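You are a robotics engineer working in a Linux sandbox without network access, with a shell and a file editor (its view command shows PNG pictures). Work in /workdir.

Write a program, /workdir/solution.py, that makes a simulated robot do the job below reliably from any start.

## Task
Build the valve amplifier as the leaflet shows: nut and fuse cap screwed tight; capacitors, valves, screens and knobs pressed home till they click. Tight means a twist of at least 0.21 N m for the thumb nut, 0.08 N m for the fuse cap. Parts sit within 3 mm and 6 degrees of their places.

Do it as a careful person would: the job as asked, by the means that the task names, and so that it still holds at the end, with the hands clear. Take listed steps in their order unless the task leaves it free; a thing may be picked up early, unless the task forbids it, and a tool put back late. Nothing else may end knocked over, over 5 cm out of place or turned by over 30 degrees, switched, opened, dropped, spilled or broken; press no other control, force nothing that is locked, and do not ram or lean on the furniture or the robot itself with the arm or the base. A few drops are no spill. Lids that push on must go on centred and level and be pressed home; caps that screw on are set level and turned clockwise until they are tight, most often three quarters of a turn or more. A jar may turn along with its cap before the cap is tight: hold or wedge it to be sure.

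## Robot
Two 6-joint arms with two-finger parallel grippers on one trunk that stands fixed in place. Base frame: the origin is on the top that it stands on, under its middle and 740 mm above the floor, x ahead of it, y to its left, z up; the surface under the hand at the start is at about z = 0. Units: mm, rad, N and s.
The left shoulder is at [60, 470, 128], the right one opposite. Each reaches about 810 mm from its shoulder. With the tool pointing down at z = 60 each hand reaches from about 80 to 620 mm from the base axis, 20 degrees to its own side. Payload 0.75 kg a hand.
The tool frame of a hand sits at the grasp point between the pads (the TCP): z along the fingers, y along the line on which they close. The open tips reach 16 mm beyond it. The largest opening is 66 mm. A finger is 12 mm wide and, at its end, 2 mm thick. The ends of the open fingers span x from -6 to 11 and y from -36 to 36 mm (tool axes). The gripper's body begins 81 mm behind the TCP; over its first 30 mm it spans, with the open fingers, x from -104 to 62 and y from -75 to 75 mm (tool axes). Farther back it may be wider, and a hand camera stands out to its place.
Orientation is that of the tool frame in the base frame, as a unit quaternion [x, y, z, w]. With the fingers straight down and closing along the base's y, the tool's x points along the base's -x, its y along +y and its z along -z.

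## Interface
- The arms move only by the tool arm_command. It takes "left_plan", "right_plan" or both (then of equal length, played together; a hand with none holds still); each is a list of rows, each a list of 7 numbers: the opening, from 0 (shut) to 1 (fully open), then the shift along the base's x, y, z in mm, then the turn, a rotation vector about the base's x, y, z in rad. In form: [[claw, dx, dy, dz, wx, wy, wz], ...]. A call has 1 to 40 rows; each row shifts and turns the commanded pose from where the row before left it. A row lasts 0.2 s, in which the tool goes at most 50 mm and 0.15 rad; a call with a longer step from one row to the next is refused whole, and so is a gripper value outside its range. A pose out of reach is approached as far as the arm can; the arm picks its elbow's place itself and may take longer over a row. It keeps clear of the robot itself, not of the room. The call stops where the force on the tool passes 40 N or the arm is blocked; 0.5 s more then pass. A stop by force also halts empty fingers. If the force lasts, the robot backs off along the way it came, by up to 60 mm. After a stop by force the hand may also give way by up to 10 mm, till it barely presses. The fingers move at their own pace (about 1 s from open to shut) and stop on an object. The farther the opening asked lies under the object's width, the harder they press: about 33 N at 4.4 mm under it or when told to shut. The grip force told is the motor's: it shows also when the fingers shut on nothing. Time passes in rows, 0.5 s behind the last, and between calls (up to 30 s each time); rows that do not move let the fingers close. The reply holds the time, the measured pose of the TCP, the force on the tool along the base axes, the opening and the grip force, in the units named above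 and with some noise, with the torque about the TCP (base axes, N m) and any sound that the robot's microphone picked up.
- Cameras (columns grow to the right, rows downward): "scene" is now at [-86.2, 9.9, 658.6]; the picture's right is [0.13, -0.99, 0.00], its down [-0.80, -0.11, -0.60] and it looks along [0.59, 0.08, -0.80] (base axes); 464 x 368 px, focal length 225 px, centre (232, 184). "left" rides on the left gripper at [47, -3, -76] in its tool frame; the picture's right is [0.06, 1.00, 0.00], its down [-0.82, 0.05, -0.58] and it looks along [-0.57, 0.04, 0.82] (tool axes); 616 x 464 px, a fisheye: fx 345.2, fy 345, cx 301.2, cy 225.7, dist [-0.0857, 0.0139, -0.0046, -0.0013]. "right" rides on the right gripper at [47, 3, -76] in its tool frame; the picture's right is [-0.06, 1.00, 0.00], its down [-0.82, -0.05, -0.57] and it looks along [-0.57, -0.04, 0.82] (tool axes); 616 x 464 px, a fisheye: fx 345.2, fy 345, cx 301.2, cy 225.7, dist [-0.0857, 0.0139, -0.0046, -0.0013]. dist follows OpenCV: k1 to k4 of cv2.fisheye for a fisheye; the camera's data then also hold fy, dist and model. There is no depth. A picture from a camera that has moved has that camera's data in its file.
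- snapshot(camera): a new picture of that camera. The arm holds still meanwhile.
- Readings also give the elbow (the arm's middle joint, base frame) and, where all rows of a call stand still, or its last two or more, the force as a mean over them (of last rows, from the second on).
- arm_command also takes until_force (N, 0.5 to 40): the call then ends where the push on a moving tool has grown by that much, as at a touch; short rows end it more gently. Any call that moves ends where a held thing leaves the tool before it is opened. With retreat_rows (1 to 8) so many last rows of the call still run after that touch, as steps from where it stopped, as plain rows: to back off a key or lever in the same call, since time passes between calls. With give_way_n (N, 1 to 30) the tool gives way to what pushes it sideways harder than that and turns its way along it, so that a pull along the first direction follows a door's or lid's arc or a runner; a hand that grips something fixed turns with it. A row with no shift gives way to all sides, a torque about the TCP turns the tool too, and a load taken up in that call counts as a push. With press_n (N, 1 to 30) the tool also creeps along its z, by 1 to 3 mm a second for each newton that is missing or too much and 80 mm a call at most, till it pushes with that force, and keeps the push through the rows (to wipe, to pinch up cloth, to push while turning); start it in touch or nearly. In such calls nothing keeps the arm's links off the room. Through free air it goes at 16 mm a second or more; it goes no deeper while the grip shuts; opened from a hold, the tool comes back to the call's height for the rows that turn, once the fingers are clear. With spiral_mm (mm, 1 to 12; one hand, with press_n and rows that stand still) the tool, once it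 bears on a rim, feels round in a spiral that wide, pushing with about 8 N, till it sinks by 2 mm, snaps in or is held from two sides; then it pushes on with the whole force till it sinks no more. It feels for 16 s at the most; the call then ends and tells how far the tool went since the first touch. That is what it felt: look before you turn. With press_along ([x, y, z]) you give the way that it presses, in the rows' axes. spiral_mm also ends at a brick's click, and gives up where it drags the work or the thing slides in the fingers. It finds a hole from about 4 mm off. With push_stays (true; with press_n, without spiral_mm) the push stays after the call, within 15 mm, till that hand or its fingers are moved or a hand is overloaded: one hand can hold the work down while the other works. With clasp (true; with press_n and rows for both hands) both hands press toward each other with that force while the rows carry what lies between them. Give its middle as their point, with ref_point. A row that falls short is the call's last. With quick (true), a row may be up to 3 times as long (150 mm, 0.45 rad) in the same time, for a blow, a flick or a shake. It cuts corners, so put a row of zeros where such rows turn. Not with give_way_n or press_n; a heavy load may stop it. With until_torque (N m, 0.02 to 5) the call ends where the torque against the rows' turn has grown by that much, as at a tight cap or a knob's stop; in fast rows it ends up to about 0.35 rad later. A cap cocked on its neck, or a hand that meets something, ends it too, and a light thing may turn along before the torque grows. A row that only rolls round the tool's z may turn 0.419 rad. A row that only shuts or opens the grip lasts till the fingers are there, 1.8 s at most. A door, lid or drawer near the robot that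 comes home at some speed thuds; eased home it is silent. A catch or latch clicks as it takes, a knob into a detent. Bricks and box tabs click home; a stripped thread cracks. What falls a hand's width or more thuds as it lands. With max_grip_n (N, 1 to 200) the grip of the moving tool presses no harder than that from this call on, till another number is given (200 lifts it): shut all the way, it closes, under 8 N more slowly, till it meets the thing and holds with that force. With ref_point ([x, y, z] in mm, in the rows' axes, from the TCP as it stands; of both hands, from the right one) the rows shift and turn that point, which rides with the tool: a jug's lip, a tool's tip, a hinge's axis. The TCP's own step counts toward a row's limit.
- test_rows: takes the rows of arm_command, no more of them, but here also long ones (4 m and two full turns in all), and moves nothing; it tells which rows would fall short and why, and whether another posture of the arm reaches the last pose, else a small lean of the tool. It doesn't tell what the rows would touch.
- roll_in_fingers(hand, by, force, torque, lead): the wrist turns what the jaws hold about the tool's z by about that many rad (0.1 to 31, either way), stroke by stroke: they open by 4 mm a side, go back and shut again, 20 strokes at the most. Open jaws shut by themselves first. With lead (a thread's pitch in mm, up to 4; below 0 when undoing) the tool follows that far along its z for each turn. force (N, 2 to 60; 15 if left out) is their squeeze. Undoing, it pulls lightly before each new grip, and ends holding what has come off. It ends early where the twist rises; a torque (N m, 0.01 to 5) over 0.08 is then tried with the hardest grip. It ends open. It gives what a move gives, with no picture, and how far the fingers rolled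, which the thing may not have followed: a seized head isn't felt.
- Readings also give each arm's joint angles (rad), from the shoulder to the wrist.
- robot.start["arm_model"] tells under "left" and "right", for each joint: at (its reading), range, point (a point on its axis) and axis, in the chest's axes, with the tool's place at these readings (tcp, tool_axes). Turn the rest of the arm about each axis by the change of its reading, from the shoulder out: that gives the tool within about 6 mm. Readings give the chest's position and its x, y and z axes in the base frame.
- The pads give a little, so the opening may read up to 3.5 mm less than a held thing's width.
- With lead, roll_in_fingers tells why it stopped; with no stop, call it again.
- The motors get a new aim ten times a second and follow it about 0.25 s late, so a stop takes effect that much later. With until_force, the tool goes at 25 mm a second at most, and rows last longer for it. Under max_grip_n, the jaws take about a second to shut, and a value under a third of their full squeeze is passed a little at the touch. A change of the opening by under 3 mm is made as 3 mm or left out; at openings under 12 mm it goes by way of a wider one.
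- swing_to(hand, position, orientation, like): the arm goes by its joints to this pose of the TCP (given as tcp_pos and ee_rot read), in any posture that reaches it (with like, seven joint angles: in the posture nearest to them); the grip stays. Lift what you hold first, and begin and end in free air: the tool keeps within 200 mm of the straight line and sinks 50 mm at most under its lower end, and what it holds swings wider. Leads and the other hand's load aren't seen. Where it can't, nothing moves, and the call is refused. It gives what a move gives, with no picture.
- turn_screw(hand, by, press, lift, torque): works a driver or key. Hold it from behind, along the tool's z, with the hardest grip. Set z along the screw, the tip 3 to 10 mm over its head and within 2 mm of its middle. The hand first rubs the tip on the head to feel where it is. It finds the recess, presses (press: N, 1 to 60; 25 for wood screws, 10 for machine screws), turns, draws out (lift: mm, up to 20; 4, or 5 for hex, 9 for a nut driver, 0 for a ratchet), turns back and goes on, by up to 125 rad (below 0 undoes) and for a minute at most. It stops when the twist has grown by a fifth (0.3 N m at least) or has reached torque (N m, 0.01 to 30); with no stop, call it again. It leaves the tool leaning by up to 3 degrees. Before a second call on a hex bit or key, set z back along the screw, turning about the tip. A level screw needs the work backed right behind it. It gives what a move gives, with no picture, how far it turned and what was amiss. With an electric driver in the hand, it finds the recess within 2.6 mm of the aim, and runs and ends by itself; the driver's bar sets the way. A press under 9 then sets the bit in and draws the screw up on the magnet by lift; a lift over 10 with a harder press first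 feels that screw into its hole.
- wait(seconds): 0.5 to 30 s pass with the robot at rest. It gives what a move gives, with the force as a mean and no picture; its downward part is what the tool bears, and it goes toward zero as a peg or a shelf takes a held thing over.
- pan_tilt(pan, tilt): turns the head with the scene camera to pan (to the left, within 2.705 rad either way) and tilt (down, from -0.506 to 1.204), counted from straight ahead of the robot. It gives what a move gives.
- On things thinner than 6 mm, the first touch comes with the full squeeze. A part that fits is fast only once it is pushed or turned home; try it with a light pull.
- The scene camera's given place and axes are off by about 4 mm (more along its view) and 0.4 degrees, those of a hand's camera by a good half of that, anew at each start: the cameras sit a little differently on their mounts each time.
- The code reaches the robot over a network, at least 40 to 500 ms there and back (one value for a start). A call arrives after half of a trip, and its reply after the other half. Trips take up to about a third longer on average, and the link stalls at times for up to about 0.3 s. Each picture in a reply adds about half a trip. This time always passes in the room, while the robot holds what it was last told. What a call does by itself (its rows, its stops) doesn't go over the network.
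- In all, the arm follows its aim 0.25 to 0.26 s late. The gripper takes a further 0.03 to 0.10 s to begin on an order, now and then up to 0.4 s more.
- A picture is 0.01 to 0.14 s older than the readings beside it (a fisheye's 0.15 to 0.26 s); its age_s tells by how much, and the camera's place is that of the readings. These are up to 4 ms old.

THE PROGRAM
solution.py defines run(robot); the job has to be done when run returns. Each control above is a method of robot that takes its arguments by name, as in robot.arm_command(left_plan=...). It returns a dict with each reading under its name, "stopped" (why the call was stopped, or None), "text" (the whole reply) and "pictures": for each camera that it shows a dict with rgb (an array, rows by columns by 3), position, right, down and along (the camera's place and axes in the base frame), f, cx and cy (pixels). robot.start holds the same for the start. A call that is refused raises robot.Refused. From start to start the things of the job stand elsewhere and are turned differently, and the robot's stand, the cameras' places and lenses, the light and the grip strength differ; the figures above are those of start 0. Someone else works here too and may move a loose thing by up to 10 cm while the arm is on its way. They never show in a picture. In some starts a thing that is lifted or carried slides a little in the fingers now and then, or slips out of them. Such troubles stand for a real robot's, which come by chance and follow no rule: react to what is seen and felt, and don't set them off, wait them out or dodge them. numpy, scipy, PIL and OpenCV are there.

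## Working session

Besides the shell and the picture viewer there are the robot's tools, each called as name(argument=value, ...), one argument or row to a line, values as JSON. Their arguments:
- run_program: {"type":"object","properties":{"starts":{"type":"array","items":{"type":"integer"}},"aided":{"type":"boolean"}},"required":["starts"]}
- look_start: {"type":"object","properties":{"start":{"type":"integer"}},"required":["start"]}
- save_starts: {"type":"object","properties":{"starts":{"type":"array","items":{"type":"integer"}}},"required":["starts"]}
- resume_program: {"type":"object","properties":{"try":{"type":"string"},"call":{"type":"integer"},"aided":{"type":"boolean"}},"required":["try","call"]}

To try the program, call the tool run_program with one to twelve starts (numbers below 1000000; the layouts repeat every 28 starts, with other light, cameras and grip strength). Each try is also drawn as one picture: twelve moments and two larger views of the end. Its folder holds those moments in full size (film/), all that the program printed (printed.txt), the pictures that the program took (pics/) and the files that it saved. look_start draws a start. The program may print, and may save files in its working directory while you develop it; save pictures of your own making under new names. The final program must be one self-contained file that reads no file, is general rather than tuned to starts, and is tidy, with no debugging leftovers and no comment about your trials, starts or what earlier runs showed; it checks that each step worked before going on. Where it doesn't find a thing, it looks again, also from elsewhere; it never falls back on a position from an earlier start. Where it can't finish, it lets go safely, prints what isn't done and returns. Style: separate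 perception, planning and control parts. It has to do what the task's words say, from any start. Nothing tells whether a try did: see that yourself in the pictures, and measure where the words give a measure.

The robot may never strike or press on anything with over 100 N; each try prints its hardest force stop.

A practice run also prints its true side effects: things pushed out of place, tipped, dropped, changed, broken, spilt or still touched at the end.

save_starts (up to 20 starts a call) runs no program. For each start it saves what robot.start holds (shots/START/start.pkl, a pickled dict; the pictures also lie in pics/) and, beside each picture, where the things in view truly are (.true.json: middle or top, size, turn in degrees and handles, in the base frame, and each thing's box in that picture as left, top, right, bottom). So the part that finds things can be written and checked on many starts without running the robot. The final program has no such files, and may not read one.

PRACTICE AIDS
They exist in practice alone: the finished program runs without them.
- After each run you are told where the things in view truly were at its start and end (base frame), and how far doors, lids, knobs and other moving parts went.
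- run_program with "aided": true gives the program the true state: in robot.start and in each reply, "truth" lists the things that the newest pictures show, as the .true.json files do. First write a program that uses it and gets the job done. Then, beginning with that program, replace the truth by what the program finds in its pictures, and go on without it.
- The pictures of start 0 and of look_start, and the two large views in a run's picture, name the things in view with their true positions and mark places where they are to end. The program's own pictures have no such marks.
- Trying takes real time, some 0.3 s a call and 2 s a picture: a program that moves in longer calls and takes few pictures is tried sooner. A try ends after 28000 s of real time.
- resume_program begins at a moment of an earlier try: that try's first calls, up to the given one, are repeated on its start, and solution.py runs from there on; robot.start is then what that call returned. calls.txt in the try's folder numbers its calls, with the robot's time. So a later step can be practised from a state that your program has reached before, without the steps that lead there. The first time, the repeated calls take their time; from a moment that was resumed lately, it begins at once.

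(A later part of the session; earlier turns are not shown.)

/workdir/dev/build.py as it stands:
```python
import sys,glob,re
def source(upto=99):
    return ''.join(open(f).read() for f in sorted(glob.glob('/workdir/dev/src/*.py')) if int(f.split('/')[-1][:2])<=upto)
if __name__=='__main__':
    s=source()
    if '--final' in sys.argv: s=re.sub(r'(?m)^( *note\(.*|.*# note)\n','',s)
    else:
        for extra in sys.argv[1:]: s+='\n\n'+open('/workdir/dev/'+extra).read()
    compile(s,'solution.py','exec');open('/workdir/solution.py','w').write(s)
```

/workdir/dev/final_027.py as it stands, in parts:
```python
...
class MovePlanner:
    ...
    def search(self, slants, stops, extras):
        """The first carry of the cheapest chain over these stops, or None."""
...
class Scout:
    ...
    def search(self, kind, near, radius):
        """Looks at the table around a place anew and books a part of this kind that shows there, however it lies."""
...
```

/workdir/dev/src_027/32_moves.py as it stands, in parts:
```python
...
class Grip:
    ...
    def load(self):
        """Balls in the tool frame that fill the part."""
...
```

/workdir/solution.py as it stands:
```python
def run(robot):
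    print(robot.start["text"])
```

resume_program(
  try="027_start434",
  call=203,
)

```text
start 434: the program ran to its end; ended at 466 s after 0 calls; force stops 0; side effects: none; picture: runs/032_start434/film.png
truly, at the start (base frame, mm): amplifier chassis middle [348.0, 50.0, 46.0], turned -90.0 degrees; ring transformer middle [363.0, 343.0, 15.0], turned -96.0 degrees; clamp disc middle [169.0, 210.0, 6.0], turned 141.0 degrees; fuse middle [391.0, -196.0, 20.0], turned -90.0 degrees; thumb nut middle [335.0, -237.0, 7.0], turned 111.0 degrees; blue capacitor middle [259.0, -216.0, 15.0], turned 16.0 degrees; blue capacitor middle [580.0, -233.0, 15.0], turned -8.0 degrees; red rectifier valve middle [206.0, -119.0, 13.0], turned -105.0 degrees; large black valve middle [255.0, 467.0, 16.0], turned 169.0 degrees; large black valve middle [357.0, 512.0, 16.0], turned 33.0 degrees; small green valve middle [324.0, 267.0, 10.0], turned 135.0 degrees; valve screen middle [164.0, 56.0, 15.0], turned 141.0 degrees; small green valve middle [317.0, -311.0, 10.0], turned -69.0 degrees; valve screen middle [447.0, 434.0, 15.0], turned 177.0 degrees; small green valve middle [397.0, 256.0, 10.0], turned -17.0 degrees; valve screen middle [389.0, -289.0, 15.0], turned -81.0 degrees
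truly, at the end (base frame, mm): amplifier chassis middle [348.0, 50.0, 46.0], turned -90.0 degrees; ring transformer middle [408.0, 158.0, 55.0], turned -141.0 degrees; clamp disc middle [409.0, 158.0, 76.0], turned 140.0 degrees; fuse middle [391.0, -196.0, 20.0], turned -90.0 degrees; thumb nut middle [408.0, 158.0, 92.0], turned 165.0 degrees; blue capacitor middle [259.0, -216.0, 15.0], turned 16.0 degrees; blue capacitor middle [580.0, -233.0, 15.0], turned -8.0 degrees; red rectifier valve middle [206.0, -119.0, 13.0], turned -105.0 degrees; large black valve middle [255.0, 467.0, 16.0], turned 169.0 degrees; large black valve middle [357.0, 512.0, 16.0], turned 33.0 degrees; small green valve middle [324.0, 267.0, 10.0], turned 135.0 degrees; valve screen middle [164.0, 56.0, 15.0], turned 141.0 degrees; small green valve middle [317.0, -311.0, 10.0], turned -69.0 degrees; valve screen middle [447.0, 434.0, 15.0], turned 177.0 degrees; small green valve middle [397.0, 256.0, 10.0], turned -17.0 degrees; valve screen middle [389.0, -289.0, 15.0], turned -81.0 degrees
t: 465.9
left_tcp_pos: [410.4, 158.6, 108.4]
left_ee_rot: [0.816, -0.578, -0.007, 0.001]
left_ft_force: [-0.1, -0.5, 0.1]
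left_mean force: [-2.25, 2.16, -0.44]
left_moment: [0.17, 0.1, -0.01]
left_finger_gap: 40.2
left_grasp_force: 0.1
left_joint angles: [0.724, 0.431, 0.0, 1.368, 0.003, 1.356, 2.632]
left_elbow: [194.1, 351.0, 376.0]
right_tcp_pos: [276.9, -464.0, 260.2]
right_ee_rot: [0.02, 0.999, 0.025, -0.007]
right_ft_force: [-0.2, -0.6, -0.4]
right_mean force: [0.22, 0.0, -0.25]
right_moment: [-0.05, 0.04, 0.02]
right_finger_gap: 52.3
right_grasp_force: 0.0
right_joint angles: [-0.017, -0.454, 0.0, 1.906, 0.051, 1.705, 0.026]
right_elbow: [-18.0, -469.1, 424.1]
left joints allow a turn about the tool's z of: [5.585, -0.349]
chest position: [-0.0, -0.0, 127.8]
chest axes: [[1.0, 0.0, 0.0], [0.0, 1.0, 0.0], [0.0, 0.0, 1.0]]
head pan, tilt: [0.082, 0.986]
```

resume_program(
  try="027_start434",
  call=204,
)

```text
start 434: the program ran to its end; ended at 468 s after 0 calls; force stops 0; side effects: va nut is still touched; picture: runs/033_start434/film.png
truly, at the start (base frame, mm): amplifier chassis middle [348.0, 50.0, 46.0], turned -90.0 degrees; ring transformer middle [363.0, 343.0, 15.0], turned -96.0 degrees; clamp disc middle [169.0, 210.0, 6.0], turned 141.0 degrees; fuse middle [391.0, -196.0, 20.0], turned -90.0 degrees; thumb nut middle [335.0, -237.0, 7.0], turned 111.0 degrees; blue capacitor middle [259.0, -216.0, 15.0], turned 16.0 degrees; blue capacitor middle [580.0, -233.0, 15.0], turned -8.0 degrees; red rectifier valve middle [206.0, -119.0, 13.0], turned -105.0 degrees; large black valve middle [255.0, 467.0, 16.0], turned 169.0 degrees; large black valve middle [357.0, 512.0, 16.0], turned 33.0 degrees; small green valve middle [324.0, 267.0, 10.0], turned 135.0 degrees; valve screen middle [164.0, 56.0, 15.0], turned 141.0 degrees;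 small green valve middle [317.0, -311.0, 10.0], turned -69.0 degrees; valve screen middle [447.0, 434.0, 15.0], turned 177.0 degrees; small green valve middle [397.0, 256.0, 10.0], turned -17.0 degrees; valve screen middle [389.0, -289.0, 15.0], turned -81.0 degrees
truly, at the end (base frame, mm): amplifier chassis middle [348.0, 50.0, 46.0], turned -90.0 degrees; ring transformer middle [408.0, 158.0, 55.0], turned -141.0 degrees; clamp disc middle [409.0, 158.0, 76.0], turned 140.0 degrees; fuse middle [391.0, -196.0, 20.0], turned -90.0 degrees; thumb nut middle [408.0, 158.0, 92.0], turned 165.0 degrees; blue capacitor middle [259.0, -216.0, 15.0], turned 16.0 degrees; blue capacitor middle [580.0, -233.0, 15.0], turned -8.0 degrees; red rectifier valve middle [206.0, -119.0, 13.0], turned -105.0 degrees; large black valve middle [255.0, 467.0, 16.0], turned 169.0 degrees; large black valve middle [357.0, 512.0, 16.0], turned 33.0 degrees; small green valve middle [324.0, 267.0, 10.0], turned 135.0 degrees; valve screen middle [164.0, 56.0, 15.0], turned 141.0 degrees; small green valve middle [317.0, -311.0, 10.0], turned -69.0 degrees; valve screen middle [447.0, 434.0, 15.0], turned 177.0 degrees; small green valve middle [397.0, 256.0, 10.0], turned -17.0 degrees; valve screen middle [389.0, -289.0, 15.0], turned -81.0 degrees
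t: 467.6
left_tcp_pos: [410.2, 157.6, 108.3]
left_ee_rot: [0.815, -0.579, -0.006, 0.001]
left_ft_force: [1.1, -1.7, 1.8]
left_mean force: [1.12, -1.07, 2.09]
left_moment: [0.09, 0.19, -0.03]
left_finger_gap: 26.2
left_grasp_force: 32.8
left_joint angles: [0.726, 0.431, 0.0, 1.368, 0.003, 1.354, 2.632]
left_elbow: [194.1, 351.0, 376.0]
right_tcp_pos: [276.9, -464.0, 260.2]
right_ee_rot: [0.02, 0.999, 0.025, -0.007]
right_ft_force: [-0.3, -0.6, -0.4]
right_mean force: [0.17, -0.01, -0.18]
right_moment: [-0.05, 0.04, 0.02]
right_finger_gap: 52.3
right_grasp_force: 0.0
right_joint angles: [-0.017, -0.454, 0.0, 1.906, 0.051, 1.705, 0.026]
right_elbow: [-18.0, -469.1, 424.1]
left joints allow a turn about the tool's z of: [5.585, -0.349]
chest position: [-0.0, -0.0, 127.8]
chest axes: [[1.0, 0.0, 0.0], [0.0, 1.0, 0.0], [0.0, 0.0, 1.0]]
head pan, tilt: [0.082, 0.986]
```

resume_program(
  try="027_start434",
  call=205,
)

```text
start 434: the program ran to its end; ended at 469 s after 0 calls; force stops 0; side effects: va nut is still touched; picture: runs/034_start434/film.png
truly, at the start (base frame, mm): amplifier chassis middle [348.0, 50.0, 46.0], turned -90.0 degrees; ring transformer middle [363.0, 343.0, 15.0], turned -96.0 degrees; clamp disc middle [169.0, 210.0, 6.0], turned 141.0 degrees; fuse middle [391.0, -196.0, 20.0], turned -90.0 degrees; thumb nut middle [335.0, -237.0, 7.0], turned 111.0 degrees; blue capacitor middle [259.0, -216.0, 15.0], turned 16.0 degrees; blue capacitor middle [580.0, -233.0, 15.0], turned -8.0 degrees; red rectifier valve middle [206.0, -119.0, 13.0], turned -105.0 degrees; large black valve middle [255.0, 467.0, 16.0], turned 169.0 degrees; large black valve middle [357.0, 512.0, 16.0], turned 33.0 degrees; small green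 valve middle [324.0, 267.0, 10.0], turned 135.0 degrees; valve screen middle [164.0, 56.0, 15.0], turned 141.0 degrees; small green valve middle [317.0, -311.0, 10.0], turned -69.0 degrees; valve screen middle [447.0, 434.0, 15.0], turned 177.0 degrees; small green valve middle [397.0, 256.0, 10.0], turned -17.0 degrees; valve screen middle [389.0, -289.0, 15.0], turned -81.0 degrees
truly, at the end (base frame, mm): amplifier chassis middle [348.0, 50.0, 46.0], turned -90.0 degrees; ring transformer middle [408.0, 158.0, 55.0], turned -141.0 degrees; clamp disc middle [409.0, 158.0, 76.0], turned 140.0 degrees; fuse middle [391.0, -196.0, 20.0], turned -90.0 degrees; thumb nut middle [408.0, 158.0, 92.0], turned 165.0 degrees; blue capacitor middle [259.0, -216.0, 15.0], turned 16.0 degrees; blue capacitor middle [580.0, -233.0, 15.0], turned -8.0 degrees; red rectifier valve middle [206.0, -119.0, 13.0], turned -105.0 degrees; large black valve middle [255.0, 467.0, 16.0], turned 169.0 degrees; large black valve middle [357.0, 512.0, 16.0], turned 33.0 degrees; small green valve middle [324.0, 267.0, 10.0], turned 135.0 degrees; valve screen middle [164.0, 56.0, 15.0], turned 141.0 degrees; small green valve middle [317.0, -311.0, 10.0], turned -69.0 degrees; valve screen middle [447.0, 434.0, 15.0], turned 177.0 degrees; small green valve middle [397.0, 256.0, 10.0], turned -17.0 degrees; valve screen middle [389.0, -289.0, 15.0], turned -81.0 degrees
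t: 469.2
left_tcp_pos: [410.3, 157.6, 108.3]
left_ee_rot: [0.816, -0.578, -0.005, 0.002]
left_ft_force: [-2.1, 1.8, 11.4]
left_mean force: [-1.11, 1.57, 11.4]
left_moment: [0.13, 0.16, 0.01]
left_finger_gap: 26.2
left_grasp_force: 32.8
left_joint angles: [0.726, 0.431, 0.0, 1.368, 0.003, 1.353, 2.632]
left_elbow: [194.1, 351.0, 376.0]
right_tcp_pos: [276.9, -464.0, 260.2]
right_ee_rot: [0.02, 0.999, 0.025, -0.007]
right_ft_force: [-0.3, -0.6, -0.4]
right_mean force: [0.2, -0.02, -0.27]
right_moment: [-0.05, 0.04, 0.03]
right_finger_gap: 52.3
right_grasp_force: 0.0
right_joint angles: [-0.017, -0.454, 0.0, 1.906, 0.051, 1.705, 0.026]
right_elbow: [-18.0, -469.1, 424.1]
left joints allow a turn about the tool's z of: [5.585, -0.349]
chest position: [-0.0, -0.0, 127.8]
chest axes: [[1.0, 0.0, 0.0002], [0.0, 1.0, 0.0001], [-0.0002, -0.0001, 1.0]]
head pan, tilt: [0.082, 0.986]
```

```bash
cd /workdir/dev; cp final_027.py /workdir/solution.py; cat > t121.py <<'EOF'
import glob,re,sys,numpy as np
np.set_printoptions(precision=1,suppress=True,linewidth=170)
R=[]
for f in sorted(glob.glob('/workdir/runs/%s_start*/notes.txt'%sys.argv[1])):
    L=open(f).read().split('\n');step=''
    for i,l in enumerate(L):
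        if '=====' in l: step=l.split('===== ')[1]
        m=re.search(r'regrip ([\d.]+) \[(.*?)\]',l)
        if m:
            s=[re.search(r'settled (\d) \[(.*?)\]',x) for x in L[i-3:i]];s=[x for x in s if x][-1]
            c=[re.search(r'centre.*?\[(.*?)\] from hand \[(.*?)\]',x) for x in L[i-5:i]];c=[x for x in c if x][-1]
            r=[re.search(r'rolled (\w+) \[(.*?)\] \[(.*?)\] ([\d.]+)',x) for x in L[i:i+4]];r=[x for x in r if x]
            R.append((step,f.split('/')[-2],float(m[1]),np.array(m[2].split(),float),int(s[1]),np.array(s[2].split(),float),np.array(c[1].split(),float),np.array(c[2].split(),float),r[0].groups() if r else None))
for step in ('thumb nut','fuse cap'):
    S=[r for r in R if r[0]==step];H=np.array([r[3] for r in S]);E=np.array([r[5] for r in S])
    print(step,len(S),'rounds',np.bincount([r[4] for r in S]))
    for n,A in (('held',H),('settle',E),('centre',np.array([r[6] for r in S])),('from hand',np.array([r[7] for r in S])),('gap',np.array([r[2] for r in S])[:,None])): print(' ',n,*np.percentile(A,[0,2,16,50,84,98,100],axis=0))
    for r in sorted(S,key=lambda r:-r[3][2])[:7]+sorted(S,key=lambda r:-abs(r[3][0]))[:5]: print('   ',*r[1:])
EOF
python3 t121.py '02[4-6]'
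```

```text
thumb nut 261 rounds [  0   8  38  50 165]
  held [-2.6 -0.6 14.9] [-2.3 -0.4 16.9] [-0.8 -0.2 18.4] [ 0.1  0.  19.9] [ 0.8  0.1 21.2] [ 1.6  0.4 22.9] [ 2.2  0.5 23.7]
  settle [-2.6 -1.8 -4.2] [-1.5 -1.1 -3.4] [-0.5 -0.5 -1.8] [ 0.   0.  -0.5] [0.5 0.5 1. ] [1.2 1.6 2.5] [1.8 2.1 4.5]
  centre [-0.6 -1.3 -0.5] [-0.5 -1.1 -0.4] [-0.3 -0.8 -0.2] [ 0.  -0.6 -0.1] [ 0.1 -0.2  0. ] [0.3 0.6 0.1] [0.4 0.9 0.2]
  from hand [-1.3 -8.   1.4] [-0.8 -6.5  4. ] [ 0.5 -4.6  5.6] [ 2.6 -2.9  8.5] [ 4.1 -1.3 11.3] [ 5.5  5.3 14.9] [ 7.3  8.7 18.2]
  gap [26.] [26.1] [26.3] [26.6] [26.9] [27.] [27.1]
    026_start397 26.2 [-1.8  0.1 23.7] 4 [-1.3  0.6 -4.1] [ 0.  -1.  -0.1] [ 3.2 -0.6  6.9] ('False', '-3.7  2.3  6.4', ' 1.  -0.3 84. ', '26.20')
    026_start414 26.4 [-2.5 -0.2 23.7] 4 [-2.   0.4 -4.2] [-0.1 -0.9  0. ] [ 2.4 -4.6  8.5] ('False', '-3.1  6.2  5.2', ' 0.1 -0.5 82.5', '26.10')
    025_start374 26.7 [-1.8  0.5 23.5] 4 [-0.5  1.6 -3.9] [ 0.1 -0.1 -0.1] [ 3.4 -3.   6.1] ('False', '-1.3  7.5 10.5', ' 1.  -0.7 83.6', '26.50')
    024_start323 26.4 [-0.1 -0.2 23.4] 4 [ 0.5  0.5 -3.4] [-0.  -0.6 -0.4] [ 4.9 -2.5 12.3] ('False', '-4.9  3.1  4.2', ' 0.  -0.1 81.7', '26.20')
    024_start321 26.4 [-1.5 -0.1 23. ] 4 [-0.2  0.6 -3.4] [ 0.1 -0.8 -0.3] [ 4.7 -5.1 15.2] ('False', '-0.2  0.6  9.3', ' 0.1  0.2 83.1', '26.20')
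    026_start397 27.0 [ 0.9 -0.1 23. ] 4 [ 0.9 -1.3 -3.4] [-0.2 -1.1 -0. ] [ 2.6 -1.3  8. ] ('False', '-2.6  3.4  7.4', ' 1.2 -0.3 82.9', '27.00')
    024_start323 26.8 [ 0.4  0.  22.7] 4 [ 0.3 -0.2 -1.7] [ 0.1 -1.2 -0.4] [ 2.6 -1.9 10.5] ('False', ' 4.6 -3.8  8.3', ' 0.5  0.6 79.9', '26.40')
    026_start418 26.2 [-2.6 -0.2 18.8] 4 [-1.   1.9  0.9] [-0.1 -0.8 -0.1] [ 3.2 -4.5  6.5] ('False', '-2.2  4.   9. ', ' 0.2  0.  83.1', '26.20')
    026_start414 26.4 [-2.5 -0.2 23.7] 4 [-2.   0.4 -4.2] [-0.1 -0.9  0. ] [ 2.4 -4.6  8.5] ('False', '-3.1  6.2  5.2', ' 0.1 -0.5 82.5', '26.10')
    024_start330 26.1 [-2.4 -0.1 20.7] 4 [-1.1  1.7 -1.5] [-0.3 -0.6 -0.1] [ 3.8 -2.5  9.7] ('False', '-0.6  3.4  9. ', '-0.1 -1.  79.7', '26.10')
    025_start386 26.6 [-2.4 -0.  21.7] 4 [-1.   1.7 -3.1] [-0.1 -0.6 -0. ] [ 3.4 -2.6  7.1] ('False', ' 1.  -0.8  8.3', ' 1.1  1.8 83.4', '25.80')
    026_start392 26.7 [-2.3 -0.  22.6] 4 [-1.3  0.9 -3. ] [ 0.2 -0.9 -0.2] [ 3.9 -2.   8. ] ('True', '-1.6  0.7 -0.2', ' 0.8  0.4 79.2', '26.10')
fuse cap 138 rounds [ 0  7 22 27 82]
  held [-2.7 -0.6 18.1] [-2.  -0.5 20. ] [-0.8 -0.3 23.4] [ 0.  -0.1 25.2] [ 0.8  0.2 26.7] [ 2.1  0.5 28.9] [ 2.2  0.7 31.3]
  settle [-1.8 -1.6 -6.5] [-1.5 -1.4 -3.4] [-0.5 -0.5 -1.5] [ 0.   0.  -0.2] [0.5 0.5 1.4] [1.3 1.5 4.8] [1.9 1.8 5.9]
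  centre [-1.  -0.9  0.1] [-0.9 -0.8  0.2] [-0.6 -0.5  0.4] [-0.3 -0.   0.6] [0.1 0.5 1.2] [0.5 0.8 2. ] [0.6 1.  2.3]
  from hand [-4.8 -7.7  2.2] [-0.  -6.5  3.1] [ 1.  -3.3  5.6] [2.2 2.2 8.7] [ 4.1  4.5 12.9] [ 5.5  6.2 19.7] [ 6.6  7.5 21.2]
  gap [21.1] [21.2] [21.4] [21.6] [21.8] [21.9] [22.]
    024_start341 21.5 [-2.7 -0.1 31.3] 4 [-1.5 -1.2 -6.5] [-0.7 -0.3  1.2] [ 4.   2.3 11.7] ('False', '-9.8 -9.5  4. ', ' 1.   0.2 50.9', '21.80')
    026_start392 21.9 [-1.8  0.2 30. ] 2 [ 0.5 -0.2  0. ] [-0.2  0.2  0.4] [0.7 3.5 9.2] ('True', '-2.5 -2.3  0.2', '-1.3  0.2 49.5', '21.30')
    026_start397 21.3 [-2.4 -0.5 29.4] 4 [-1.5 -1.6 -4.5] [-0.4 -0.2  0.6] [ 2.6  1.4 17.2] ('False', '-9.  -9.1  4.4', ' 1.4  0.  51. ', '21.30')
    026_start396 21.3 [-1.   0.1 28.7] 4 [-0.3 -0.5 -3.7] [-0.2  0.3  0.3] [1.8 0.9 6.2] ('True', '-0.5 -0.2  0.9', '-0.1 -0.3 50.6', '21.30')
    026_start392 21.3 [ 1.6 -0.2 28.2] 4 [ 0.7  1.4 -3.3] [-0.3  0.3  0.8] [ 2.   5.1 10.3] ('False', '-2.  -1.9  3.2', '-0.4  0.  51.2', '21.30')
    024_start321 21.8 [-0.6  0.1 28. ] 4 [ 0.4 -0.3 -1.5] [-0.4 -0.7  0.6] [0.1 4.5 6.2] ('False', '-2.7 -4.   3. ', ' 0.7  0.6 50.2', '21.80')
    024_start346 21.4 [-1.2  0.1 27.4] 4 [-0.5  0.8 -2.5] [0.1 0.5 0.6] [3.1 1.3 5.8] ('False', '-0.8 -0.2  8.5', ' 0.1 -0.2 51.1', '21.40')
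    024_start341 21.5 [-2.7 -0.1 31.3] 4 [-1.5 -1.2 -6.5] [-0.7 -0.3  1.2] [ 4.   2.3 11.7] ('False', '-9.8 -9.5  4. ', ' 1.   0.2 50.9', '21.80')
    026_start397 21.3 [-2.4 -0.5 29.4] 4 [-1.5 -1.6 -4.5] [-0.4 -0.2  0.6] [ 2.6  1.4 17.2] ('False', '-9.  -9.1  4.4', ' 1.4  0.  51. ', '21.30')
    025_start374 21.8 [ 2.2  0.3 23.1] 4 [-0.2 -0.9  1.4] [0.2 0.5 0.8] [ 2.   0.1 12.9] ('False', '-1.8  1.9  6.2', ' 0.4 -0.1 52.2', '21.80')
    024_start341 21.8 [ 2.1 -0.  18.1] 4 [0.8 1.8 5.1] [-0.8 -0.6  1.1] [ 1.5  3.1 11.8] ('False', '-0.6 -1.7  2. ', ' 0.6 -0.3 51.6', '21.80')
    025_start369 21.7 [ 2.1 -0.2 20.3] 4 [1.6 0.9 4.7] [-0.1 -0.6  0.6] [1.  1.4 4.9] ('True', '3.9 3.7 3.4', ' 0.9 -1.7 50.1', '22.00')
```

```bash
cd /workdir/dev; cat > t122.py <<'EOF'
# the misses after each correction of the regrips' settles
from lib import *
import glob,re
out=[]
for f in sorted(glob.glob('/workdir/runs/%s_start*/notes.txt'%sys.argv[1])):
    L=open(f).read().split('\n');step='';D=pickle.load(open(f.replace('notes.txt','log.pkl'),'rb'));G=D['log']
    for i,l in enumerate(L):
        if '=====' in l: step=l.split('===== ')[1]
        if re.search(r'regrip ([\d.]+)',l):
            s=[re.search(r'\[(\d+) .*settled (\d) \[(.*?)\]',x) for x in L[i-3:i]];s=[x for x in s if x][-1]
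            c=[re.search(r'\[(\d+) .*centre',x) for x in L[i-5:i]];c=[x for x in c if x][-1]
            a,b=int(c[1]),int(s[1]);side=G[a-1]['side']
            if b==a: continue
            T=[G[k]['tool'][side] for k in range(a,b)];goal=T[-1][:3,3]+np.array(s[3].split(),float)
            out.append(dict(run=f.split('/')[-2],step=step,side=side,a=a,miss=np.array([t[:3,3]-goal for t in [G[a-1]['tool'][side]]+T]),q=np.array([np.array(G[k]['o'][side+'_joint angles'])[[0,1,3,4,5,6]] for k in range(a-1,b)]),F=np.array([G[k]['o'][side+'_ft_force'] for k in range(a-1,b)]),rows=[G[k]['args'][side+'_plan'] for k in range(a,b)],pos=np.array([G[k]['o'][side+'_tcp_pos'] for k in range(a-1,b)])))
pickle.dump(out,open('settles.pkl','wb'))
np.set_printoptions(precision=1,suppress=True,linewidth=190)
for o in sorted(out,key=lambda o:-np.linalg.norm(o['miss'][-1]))[:10]+out[::40]:
    print(o['run'][-3:],o['step'][-3:],o['side'][0],*o['miss'])
    print('        cmd',*[r[:,1:4].sum(0) for r in o['rows']])
EOF
OMP_NUM_THREADS=1 python3 t122.py '02[4-6]'
```

```text
Traceback (most recent call last):
  File "/workdir/dev/t122.py", line 15, in <module>
    out.append(dict(run=f.split('/')[-2],step=step,side=side,a=a,miss=np.array([t[:3,3]-goal for t in [G[a-1]['tool'][side]]+T]),q=np.array([np.array(G[k]['o'][side+'_joint angles'])[[0,1,3,4,5,6]] for k in range(a-1,b)]),F=np.array([G[k]['o'][side+'_ft_force'] for k in range(a-1,b)]),rows=[G[k]['args'][side+'_plan'] for k in range(a,b)],pos=np.array([G[k]['o'][side+'_tcp_pos'] for k in range(a-1,b)])))
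                                                                                                                                                      ~~~~~~~~~^^^^^^^^^^^^^^^^^^^^^^
KeyError: 'left_joint angles'
```

```bash
cd /workdir/dev; python3 - <<'EOF'
s=open('t122.py').read()
s=s.replace("for k in range(a-1,b)]),F","for k in [a-2,*range(a,b)]]),F").replace("_ft_force'] for k in range(a-1,b)","_ft_force'] for k in [a-2,*range(a,b)]").replace("_tcp_pos'] for k in range(a-1,b)","_tcp_pos'] for k in [a-2,*range(a,b)]")
open('t122.py','w').write(s)
EOF
OMP_NUM_THREADS=1 python3 t122.py '02[4-6]'
```

```text
341 cap r [ -5.5  -2.5 -18.6] [ 0.4 -0.5 -1. ] [ 0.6 -1.5 -2. ] [0.8 1.4 7. ] [-2.8 -1.4 -6.6] [1.5 1.2 6.5]
        cmd [ 8.8  2.5 31.2] [-2.3  0.6 -1.6] [-0.6  2.8 -2.3] [ -1.1  -3.4 -13.7] [4.5 1.5 8.7]
397 cap r [-1.2 -0.4 -6.5] [ 0.5  0.7 -2.5] [ 0.2 -1.4  1.2] [-0.3  0.7  2.4] [0.3 0.7 6.7] [-0.4 -0.8 -5.9]
        cmd [ 2.6  1.6 19.4] [-1.2 -1.6  2.4] [-1.   2.  -4.2] [ 1.  -1.5 -5.7] [ -0.6  -1.3 -10.9]
396 cap r [ 2.  -2.  -8.5] [-1.5  2.5  4.2] [-0.1 -1.3  1.4] [ 0.3 -0.2  3.2] [1.3 1.6 0.4] [-0.3 -1.5 -5.7]
        cmd [-2.6  6.  24.5] [  2.8  -5.8 -12.3] [-0.2  3.5  0.8] [-0.1  0.4 -5.4] [-1.8 -3.   4.5]
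341 cap r [ -1.4  -2.9 -13. ] [0.5 2.6 6.3] [-1.3  0.4  4.3] [ 0.2  0.8 -0.3] [ 1.2 -0.3 -0.7] [-0.8 -1.8 -5.1]
        cmd [ 2.8  6.5 35.4] [ -1.1  -5.6 -19. ] [ 1.8  0.2 -5.3] [-0.3 -1.2  3.5] [-2.3  1.4  2.5]
369 cap r [-0.3 -0.9 -4.3] [-0.4  1.1  3.1] [-0.7 -1.7 -8.2] [2.  0.8 6.1] [-0.5  1.   1.4] [-1.6 -0.9 -4.7]
        cmd [-0.   2.8  9.1] [ 0.9 -2.7 -4.8] [ 0.2  3.4 12.3] [-3.2 -0.8 -8.1] [ 1.9 -2.8  0.3]
397 cap r [ -1.8  -0.9 -17.6] [0.9 1.2 7.9] [0.2 0.8 2. ] [-0.1  1.   5.5] [ 0.3 -1.3 -1.9] [1.5 1.6 4.5]
        cmd [ 3.2  2.5 40.5] [ -1.   -1.9 -13. ] [ 0.6 -0.5 -0.2] [ -0.   -2.  -10.9] [-0.9  3.8  2. ]
403 nut l [ -3.4   0.6 -10.5] [-0.2 -0.9  5.4] [0.6 0.1 0.6] [-0.9  1.  -0.7] [ 1.8 -1.5 -1.5] [-1.3  0.8 -4.5]
        cmd [ 6.3 -1.8 27.3] [ -0.    1.4 -17.9] [-1.4 -1.1  0. ] [ 0.8 -1.7  0. ] [-3.6  3.2  1.9]
414 nut l [-2.3  4.6 -8.4] [ 1.1 -1.8 -0.3] [ 0.7 -2.   0.2] [-0.1  1.3 -0.2] [-1.6  1.3  0.4] [ 2.  -0.4  4.2]
        cmd [ 2.7 -8.6 21.1] [-2.2  4.7 -3.6] [-0.7  3.5 -0.1] [ 0.9 -3.6  0.2] [ 2.3 -2.1 -1.9]
386 nut l [ -4.    5.2 -13. ] [ 3.  -1.6  4.5] [-0.9  0.2  0.9] [-0.7  0.1  1.2] [-0.3 -0.   3. ] [ 1.1 -2.1  3.9]
        cmd [ 5.8 -9.  29.6] [-5.5  3.1 -8.1] [ 2.7 -1.1 -0.4] [ 1.3  0.5 -2.2] [ 0.2 -0.5 -5. ]
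397 nut l [-3.   0.1 -7.1] [ 0.6 -0.8 -1.8] [ 0.6  0.1 -1.1] [-0.8  0.4 -1.1] [0.4 1.1 0.8] [ 1.3 -0.6  4.1]
        cmd [ 5.9  0.  18.5] [-2.6  1.4 -2.8] [-1.2 -0.1 -0. ] [ 2.7 -2.1 -1.1] [-0.7 -1.3 -1.3]
321 nut l [ -2.3   4.6 -14.7] [ 0.5 -1.7  6.2] [ 0.3 -0.6  6. ] [ 0.7  0.1 -1.1] [-0.2 -0.6 -1.2] [-1.2 -0.3 -2.3]
        cmd [ 3.7 -6.  31.7] [ -2.4   3.2 -17.5] [-0.   1.  -6.9] [-1.9 -1.5  1.3] [0.2 0.6 0.8]
324 nut l [ -1.3   1.9 -12.6] [ 0.7 -1.   4.7] [1.4 0.3 4.3] [-0.1  0.   1.4]
        cmd [ 3.  -4.1 29.1] [ -2.2   2.4 -13.2] [-2.4 -1.1 -6.9]
333 nut l [-2.9  3.7 -7.1] [ 0.6 -1.8  4.5] [ 0.4 -1.2  1.8] [-0.5  1.2  1.7] [-0.1 -0.6  1.9]
        cmd [ 5.  -6.9 18.8] [ -2.2   5.  -11.1] [-0.3  1.   0.7] [ 0.9 -2.8  0.2]
345 nut l [-1.1  5.  -8.8] [ 0.7 -3.6  6. ] [ 0.  -0.2  1.1]
        cmd [ 2.1 -8.7 20.1] [ -1.3   7.3 -15.1]
369 nut l [-3.3  1.2 -5.4] [ 0.9 -1.3 -0.1] [ 0.1 -0.5 -1.2]
        cmd [ 6.6 -2.3 14.4] [-3.3  3.2 -1.5]
379 nut l [ -1.8   3.3 -12. ] [ 0.1 -0.4  4.1] [ 1.1 -0.8  4.9] [-0.2 -0.1  0.1]
        cmd [ 2.9 -5.6 30. ] [  0.3   0.8 -12.3] [-1.9  1.2 -7.8]
386 nut l [-3.2  0.5 -9.5] [ 2.8 -1.5  3.1] [0.6 0.8 0.9] [-1.1  0.2  2.3] [0.6 0.3 3. ] [ 0.7 -0.5  1.7]
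        cmd [ 6.1 -1.2 25.7] [-5.2  1.9 -6.7] [ 0.5 -2.2 -0.9] [ 2.3 -0.2 -5.1] [-1.9  1.1 -5.3]
396 nut l [-2.5  3.  -9.9] [ 1.2 -1.2  4.3] [ 0.2 -0.2  2.4] [-1.   0.3  1.8] [ 0.3 -0.8  2.8] [ 0.5 -0.3  0.3]
        cmd [ 4.2 -6.4 26.7] [ -3.1   3.4 -12.1] [-0.4  0.5 -4.6] [ 3.2 -1.3  2.3] [-1.7  2.2 -6.1]
402 nut l [-2.3  4.1 -9.6] [0.  1.2 1.4] [ 0.9 -0.8  3.7] [ 0.8 -0.6  0.5] [-0.2 -0.7  0.1] [-0.7 -0.7 -0.6]
        cmd [ 3.9 -6.5 17.8] [-0.8 -1.4 -3.2] [-1.5  2.8 -7.6] [-0.6  0.1  2.9] [0.9 1.  1.3]
407 nut l [ -2.6   2.8 -11.1] [ 2.  -1.1  2.1] [-1.   0.   0.3] [0.4 0.2 3.5] [ 1.5 -1.   2.6] [-0.3  0.5  1.2]
        cmd [ 3.6 -5.  27.6] [-3.6  1.5 -5.7] [ 3.3  0.4 -1.3] [-1.2 -0.7 -7.9] [-2.2  1.5 -3.3]
```

```bash
cd /workdir/dev; grep -l "MovePlanner" t1*.py; cat t118.py; head -5 mc0.txt
```

```text
t103.py
t104.py
t111.py
t120.py
from lib import *
D,C,room,pics=session('026_start419');m=np.array([95,327,15.5]);ims=[]
for P in pics:
    if P.index not in (19,23,910,930,944): continue
    px=P.project(m[None])[0];L=looks_of(P)
    print(P.index,[(np.round(P.on_level(p,15.)[:2]),round(float(w),1)) for p,w in seeds(P,SMOKY,room) if np.linalg.norm(p-px)<70])
    px=px.astype(int);pad=cv2.copyMakeBorder(np.uint8(127+127*L[SMOKY]),80,80,80,80,cv2.BORDER_CONSTANT);ims.append(cv2.cvtColor(cv2.resize(pad[px[1]+10:px[1]+150,px[0]+10:px[0]+150],None,fx=2,fy=2),cv2.COLOR_GRAY2RGB))
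    for p,w in seeds(P,SMOKY,room):
        if np.linalg.norm(p-px)<50:
            f=fit_resting(P,BLACK_VALVE,LYING,P.on_level(p,15.5),None,8+80/3);print('   ',f.middle,f.axis,f.fit,f.view)
sheet(ims,5,'v')
321 19 15 ['MISS black valve [574. 426.]'] []
323 19 15 [] []
327 19 15 [] []
331 19 15 [] []
335 19 15 [] []
```

```bash
cd /workdir/dev; cat > t123.py <<'EOF'
import pickle,glob,numpy as np
S=pickle.load(open('settles.pkl','rb'))
for tol in ((0.6,2),(1.2,2.5),(1.5,3)):
    n=[next((k for k,m in enumerate(o['miss']) if np.hypot(*m[:2])<tol[0] and abs(m[2])<tol[1]),6) for o in S];print(tol,np.bincount(n))
for f in sorted(glob.glob('/workdir/runs/02[56]_start*/log.pkl')):
    D=pickle.load(open(f,'rb'));b=D['bare'];y=-900+5*np.arange(380);x=-100+5*np.arange(180)
    print(f.split('/')[-2][-3:],[int(x[b[:,np.abs(y-c)<25].mean(1)>0.5].min()) for c in (-300,-200,-120,120,200,300)],end='; ')
EOF
python3 t123.py
```

```text
(0.6, 2) [  0  14  58  75  37  41 174]
(1.2, 2.5) [  0  62 169  97  32  18  21]
(1.5, 3) [  3  96 198  80  17   3   2]
364 [-45, -45, -50, -35, -50, -50]; 367 [-95, -90, -90, -95, -95, -90]; 369 [-40, -45, -45, -50, -50, -50]; 373 [-50, -50, -55, -60, -60, -55]; 374 [-50, -50, -50, -50, -50, -50]; 376 [-60, -60, -55, -55, -55, -55]; 379 [-50, -50, -50, -50, -45, -50]; 380 [-50, -50, -50, -45, -45, -35]; 384 [-35, -40, -45, 15, -40, -45]; 386 [-95, -95, -95, -95, -95, -95]; 389 [-50, -50, -50, -50, -55, -60]; 391 [-60, -60, -60, -55, -55, -55]; 392 [-45, -45, -50, -40, -50, -50]; 396 [-45, -45, -45, -45, -50, -35]; 397 [-45, -40, -45, -50, -50, -50]; 398 [-55, -55, -55, -55, -55, -50]; 401 [-50, -50, -50, -55, -55, -55]; 402 [-45, -45, -50, -50, -45, -45]; 403 [-50, -50, -50, -45, -40, -50]; 404 [-55, -55, -55, -55, -60, -60]; 407 [-50, -50, -50, -50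, -50, -50]; 414 [-55, -90, -95, -95, -95, -90]; 418 [-100, -45, -95, -95, -95, -55]; 419 [-55, -55, -55, -55, -55, -50]; 
```

```bash
cd /workdir/dev; cat t111.py; echo; cat t103.py | head -30; grep -n "in_work_area\|\.spots\|\.bare" src/*
```

```text
# planner over all layouts, with jitter
from t68 import *
import glob,os
runs={}
for d in sorted(glob.glob('/workdir/runs/0[12][4-9]_start*')):
    r=d.split('/')[-1]
    if r[:3] in('015','019','024','025'): runs[int(r.split('start')[1])%28]=r
def start_room(lay):
    f='room_%d.pkl'%lay
    if not os.path.exists(f):
        run=runs[lay];D=load(run);i=[i for i,x in enumerate(D['log']) if x.get('parts')];e=D['log'][i[0]] if i else print(run,'no parts')
        cal=dict(D['cal']);pickle.dump(dict(cal=cal,leaflet=D['leaflet'],wall=D.get('wall',2000),bare=D['bare'],parts=e['parts']),open(f,'wb'))
    D=pickle.load(open(f,'rb'));C=Calibration();C.__dict__.update({k:v for k,v in D['cal'].items() if k!='arms'})
    room=Room(C,D['leaflet'],D['wall'] if D['wall']<1000 else (700 if lay in (2,3,21,22,24,26) else 750)-8);room.bare=D['bare'].copy()
    room.parts=[Part(KINDS[n],f,a,way_round=1.0) for n,f,a in D['parts']];room.update_clutter();return room
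def chain(room,part,seat):
    w='';c=0
    for k in range(5):
        m=MovePlanner(room,part,seat,[]).plan()
        if m is None: w+='NONE';c=999;room.parts.remove(part);room.filled.append(seat);break
        arm=room.calibration.arms[m.side];c=c or m.cost
        if lookout(room,m.side,part,m.take.tool,[]) is None: w+='(NOLOOK)'
        e=min(arm.ease(m.take.tool),arm.ease(m.leave.tool));b=room.least_clearance(m.take.tool,BODY_BALLS,room.cylinders(part))
        w+='%s%d%s%s '%(m.side[0],m.grip.slant,'(e%.2f)'%e if e<0.05 else '','(b%.0f)'%b if b<8 else '');room.parts.remove(part)
        if m.stop is None: room.filled.append(seat);break
        part=m.stop;room.parts.append(part)
    return c,w.strip()
if __name__=='__main__':
  rng=np.random.default_rng(int(sys.argv[2]))
  for lay in [l for l in range(int(sys.argv[1]),28,2) if l!=6]:
    room=start_room(lay)
    for p in room.parts:
        mid=p.middle+np.r_[rng.normal(size=2)*2.5,0];p.axis=rotation(UP*rng.normal()*0.04)@p.axis;p.foot=mid-p.axis*p.kind.height/2
    loose=list(room.parts);out=[];t=time.time();n=0
    for seat in STEPS:
        tgt=seat.frame(room.calibration.chassis,seat.home)[:3,3]
        cand=[p for p in loose if p.kind is (FUSE_STAND if seat.kind is FUSE else seat.kind)]
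        if not cand: out.append(seat.name+' MISSING');room.filled.append(seat);continue
        part=min(cand,key=lambda p:np.linalg.norm(p.middle-tgt));loose.remove(part)
        c,w=chain(room,part,seat);n+=len(w.split())
        if c>55 or '(' in w or (seat.kind is FUSE and (c>15)): out.append('%s %.0f:%s'%(seat.name,c,w))
    print(lay,'%.0fs'%(time.time()-t),n,' | '.join(out),flush=True)

from t68 import *
for run,call,kind in (('025_start374',475,GREEN_VALVE),('025_start379',849,SCREEN)):
    D,C,room,pics=state(run,call-3);part=room.loose(kind)[0];seat=[s for s in STEPS if s not in room.filled and s.kind is kind][0]
    print(run,part.middle,part.axis,'leaflet',room.leaflet[:2,3],room.leaflet[:2,0],'wall',room.wall)
    print('furn',room.from_furniture(part.middle[None]),'clutter',room.from_clutter(part.middle[None]),[(p.kind.name,p.middle) for p in room.parts if p is not part and np.linalg.norm(p.middle-part.middle)<90])
    for rev in (False,True):
      pt=part.reversed() if rev else part
      if rev and kind is not SCREEN: continue
      P=MovePlanner(room,pt,seat,[]);P.cylinders=room.cylinders(without=part);m=P.plan();print('plan',rev,m and (m.side,m.grip.slant,m.cost))
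      for side in SIDES:
        arm=C.arms[side]
        for slant in RAISING_SLANTS+RELAYING_SLANTS:
            grip=Grip(kind,slant);tools=pt.frame@SPINS@grip.tool
            roll=np.abs(tools[...,2,1]);us=(tools[...,2,2]<(-0.55 if slant>0 else -0.45))&(roll<0.51)
            if not us.any(): continue
            tools=tools[us];ease=np.minimum(arm.ease(tools),arm.ease(shifted(tools,UP*50))+0.05)
            ok=ease>-.1
            if not ok.any(): continue
            ce=ball_centres(tools,BODY_BALLS);r=BODY_BALLS[:,3]
            kn=(room.from_known(ce,P.cylinders)-r).min(-1);cl=(room.from_clutter(ce)-r).min(-1);wl=(room.wall-ce[...,0]-r).min(-1)
            ra=(room.from_furniture(ce+UP*50*np.array([.5,1])[:,None,None,None])-r).min((0,2));fc=P.finger_costs(tools,grip)[0]
            i=np.argmax(np.where(ok,np.min([kn,cl,ra],0),-999))
            print('  ',side,slant,'ease %.2f known %.0f clutter %.0f wall %.0f raised %.0f fing %.1f'%(ease[i],kn[i],cl[i],wl[i],ra[i],fc[i]))
src/26_parts.py:188:    good = (wood.sum(1) > 0.5) & (distance < 450) & room.in_work_area(spots) & ~room.hidden(picture.eye, spots)
src/30_room.py:45:        self.bare = np.zeros(self.cells.shape[:2], bool)
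src/30_room.py:46:        self.to_clutter = np.full(self.bare.shape, -50.0, np.float32)
src/30_room.py:50:        self.bare |= self.from_known(self.cells + 8 * UP, self.cylinders()) < 14
src/30_room.py:51:        clutter = cv2.morphologyEx(np.uint8(~self.bare), cv2.MORPH_OPEN, np.ones((3, 3)))
src/30_room.py:110:    def in_work_area(self, points):
src/32_moves.py:147:        spots = spots[self.room.in_work_area(spots)]
src/50_scout.py:14:        self.room, self.spots, self.views = None, None, {}
src/50_scout.py:27:                spots = spots[room.in_work_area(spots) & (np.abs(spots[:, 0] - 350) < 320)]
src/50_scout.py:28:                self.spots = spots[room.from_furniture(spots) > 12]
src/50_scout.py:35:        wood = self.spots[~self.room.hidden(picture.eye, self.spots) & (self.room.from_furniture(self.spots) > 25)]
src/50_scout.py:61:        cover, pictures, sighted = views.coverage(self.spots), [], 0
src/50_scout.py:69:        own = (self.spots[:, 1] > self.model.chassis[1, 3] - 40) | (side == "right")
src/50_scout.py:87:        unseen, pictures = np.ones(len(self.spots), bool), []
src/50_scout.py:98:            self.room.bare |= bare_cells(picture, self.room.cells)
src/50_scout.py:103:        spots = self.spots[np.linalg.norm((self.spots - near)[:, :2], axis=1) < radius]
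```

```bash
cd /workdir/dev; cat > t124.py <<'EOF'
import glob,re,sys,numpy as np,collections
np.set_printoptions(precision=1,suppress=True,linewidth=170)
A=collections.defaultdict(list)
for f in sorted(glob.glob('/workdir/runs/%s_start*/notes.txt'%sys.argv[1])):
    L=open(f).read().split('\n');step='';at=None
    for i,l in enumerate(L):
        if '=====' in l: step=l.split('===== ')[1]
        m=re.search(r'\] at (\w+) \[(.*?)\]',l)
        if m: at=np.array(m[2].split(),float)
        m=re.search(r'taken \[(.*?)\]',l)
        if m:
            A['at all'].append(np.r_[np.hypot(*at[:2]),at[2]])
            if step in('thumb nut','fuse cap'): A['taken '+step].append(np.array(m[1].split(),float))
        m=re.search(r'slow ([\d.]+) by ([\d.]+) \[(.*?)\] \[(.*?)\] ([\d.]+)',l)
        if m: o=np.array(m[4].split(),float);A['slow '+step].append([np.hypot(*o[:2]),o[2],float(m[5])])
        m=re.search(r'rolled (\w+) \[(.*?)\] \[(.*?)\] ([\d.]+)',l)
        if m: o=np.array(m[3].split(),float);F=np.array(m[2].split(),float);A['rolled '+step].append([np.hypot(*o[:2]),np.hypot(*F[:2]),float(m[4])])
for k,v in A.items(): print(k,len(v),*np.percentile(v,[0,2,16,50,84,98,100],axis=0))
EOF
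python3 t124.py '02[4-6]'
```

```text
at all 1263 [  0.  -13.5] [ 0.1 -1.5] [ 0.4 -0.6] [0.7 0.2] [1.3 1.2] [1.7 3.1] [6.8 7. ]
taken thumb nut 70 [-5.5 -8.  13.8] [-4.9 -6.7 15.8] [-1.3 -0.9 17.4] [-0.3 -0.1 18.6] [ 0.7  0.9 19.8] [10.   5.7 23.3] [11.1  7.  24.8]
rolled thumb nut 304 [ 0.   0.1 25.8] [ 0.1  0.4 26. ] [ 0.3  1.1 26.2] [ 0.6  2.6 26.4] [ 0.9  5.2 26.9] [ 1.7  7.9 27. ] [ 3.1 10.9 27.1]
slow thumb nut 127 [ 0.2 79.6 26. ] [ 0.3 79.7 26. ] [ 0.5 80.3 26.2] [ 0.8 80.9 26.4] [ 1.1 81.2 26.8] [ 3.  81.3 27. ] [ 3.5 81.3 27. ]
taken fuse cap 59 [-13.2  -1.9  18.7] [-8.2 -1.4 21.7] [-2.8 -0.8 22.9] [-0.2 -0.1 24.2] [ 0.4  0.7 24.9] [ 7.2  1.7 27. ] [ 9.9  1.8 35. ]
rolled fuse cap 172 [ 0.   0.2 20.3] [ 0.1  0.4 21.1] [ 0.4  1.1 21.3] [ 0.6  3.  21.5] [ 1.1  7.9 21.8] [ 1.8 13.7 22. ] [ 2.3 15.1 22.2]
slow fuse cap 65 [ 0.1 48.9 21.2] [ 0.1 49.  21.2] [ 0.3 49.5 21.3] [ 0.7 50.  21.6] [ 1.4 50.4 21.8] [ 2.2 50.8 22. ] [ 2.3 51.6 22. ]
```

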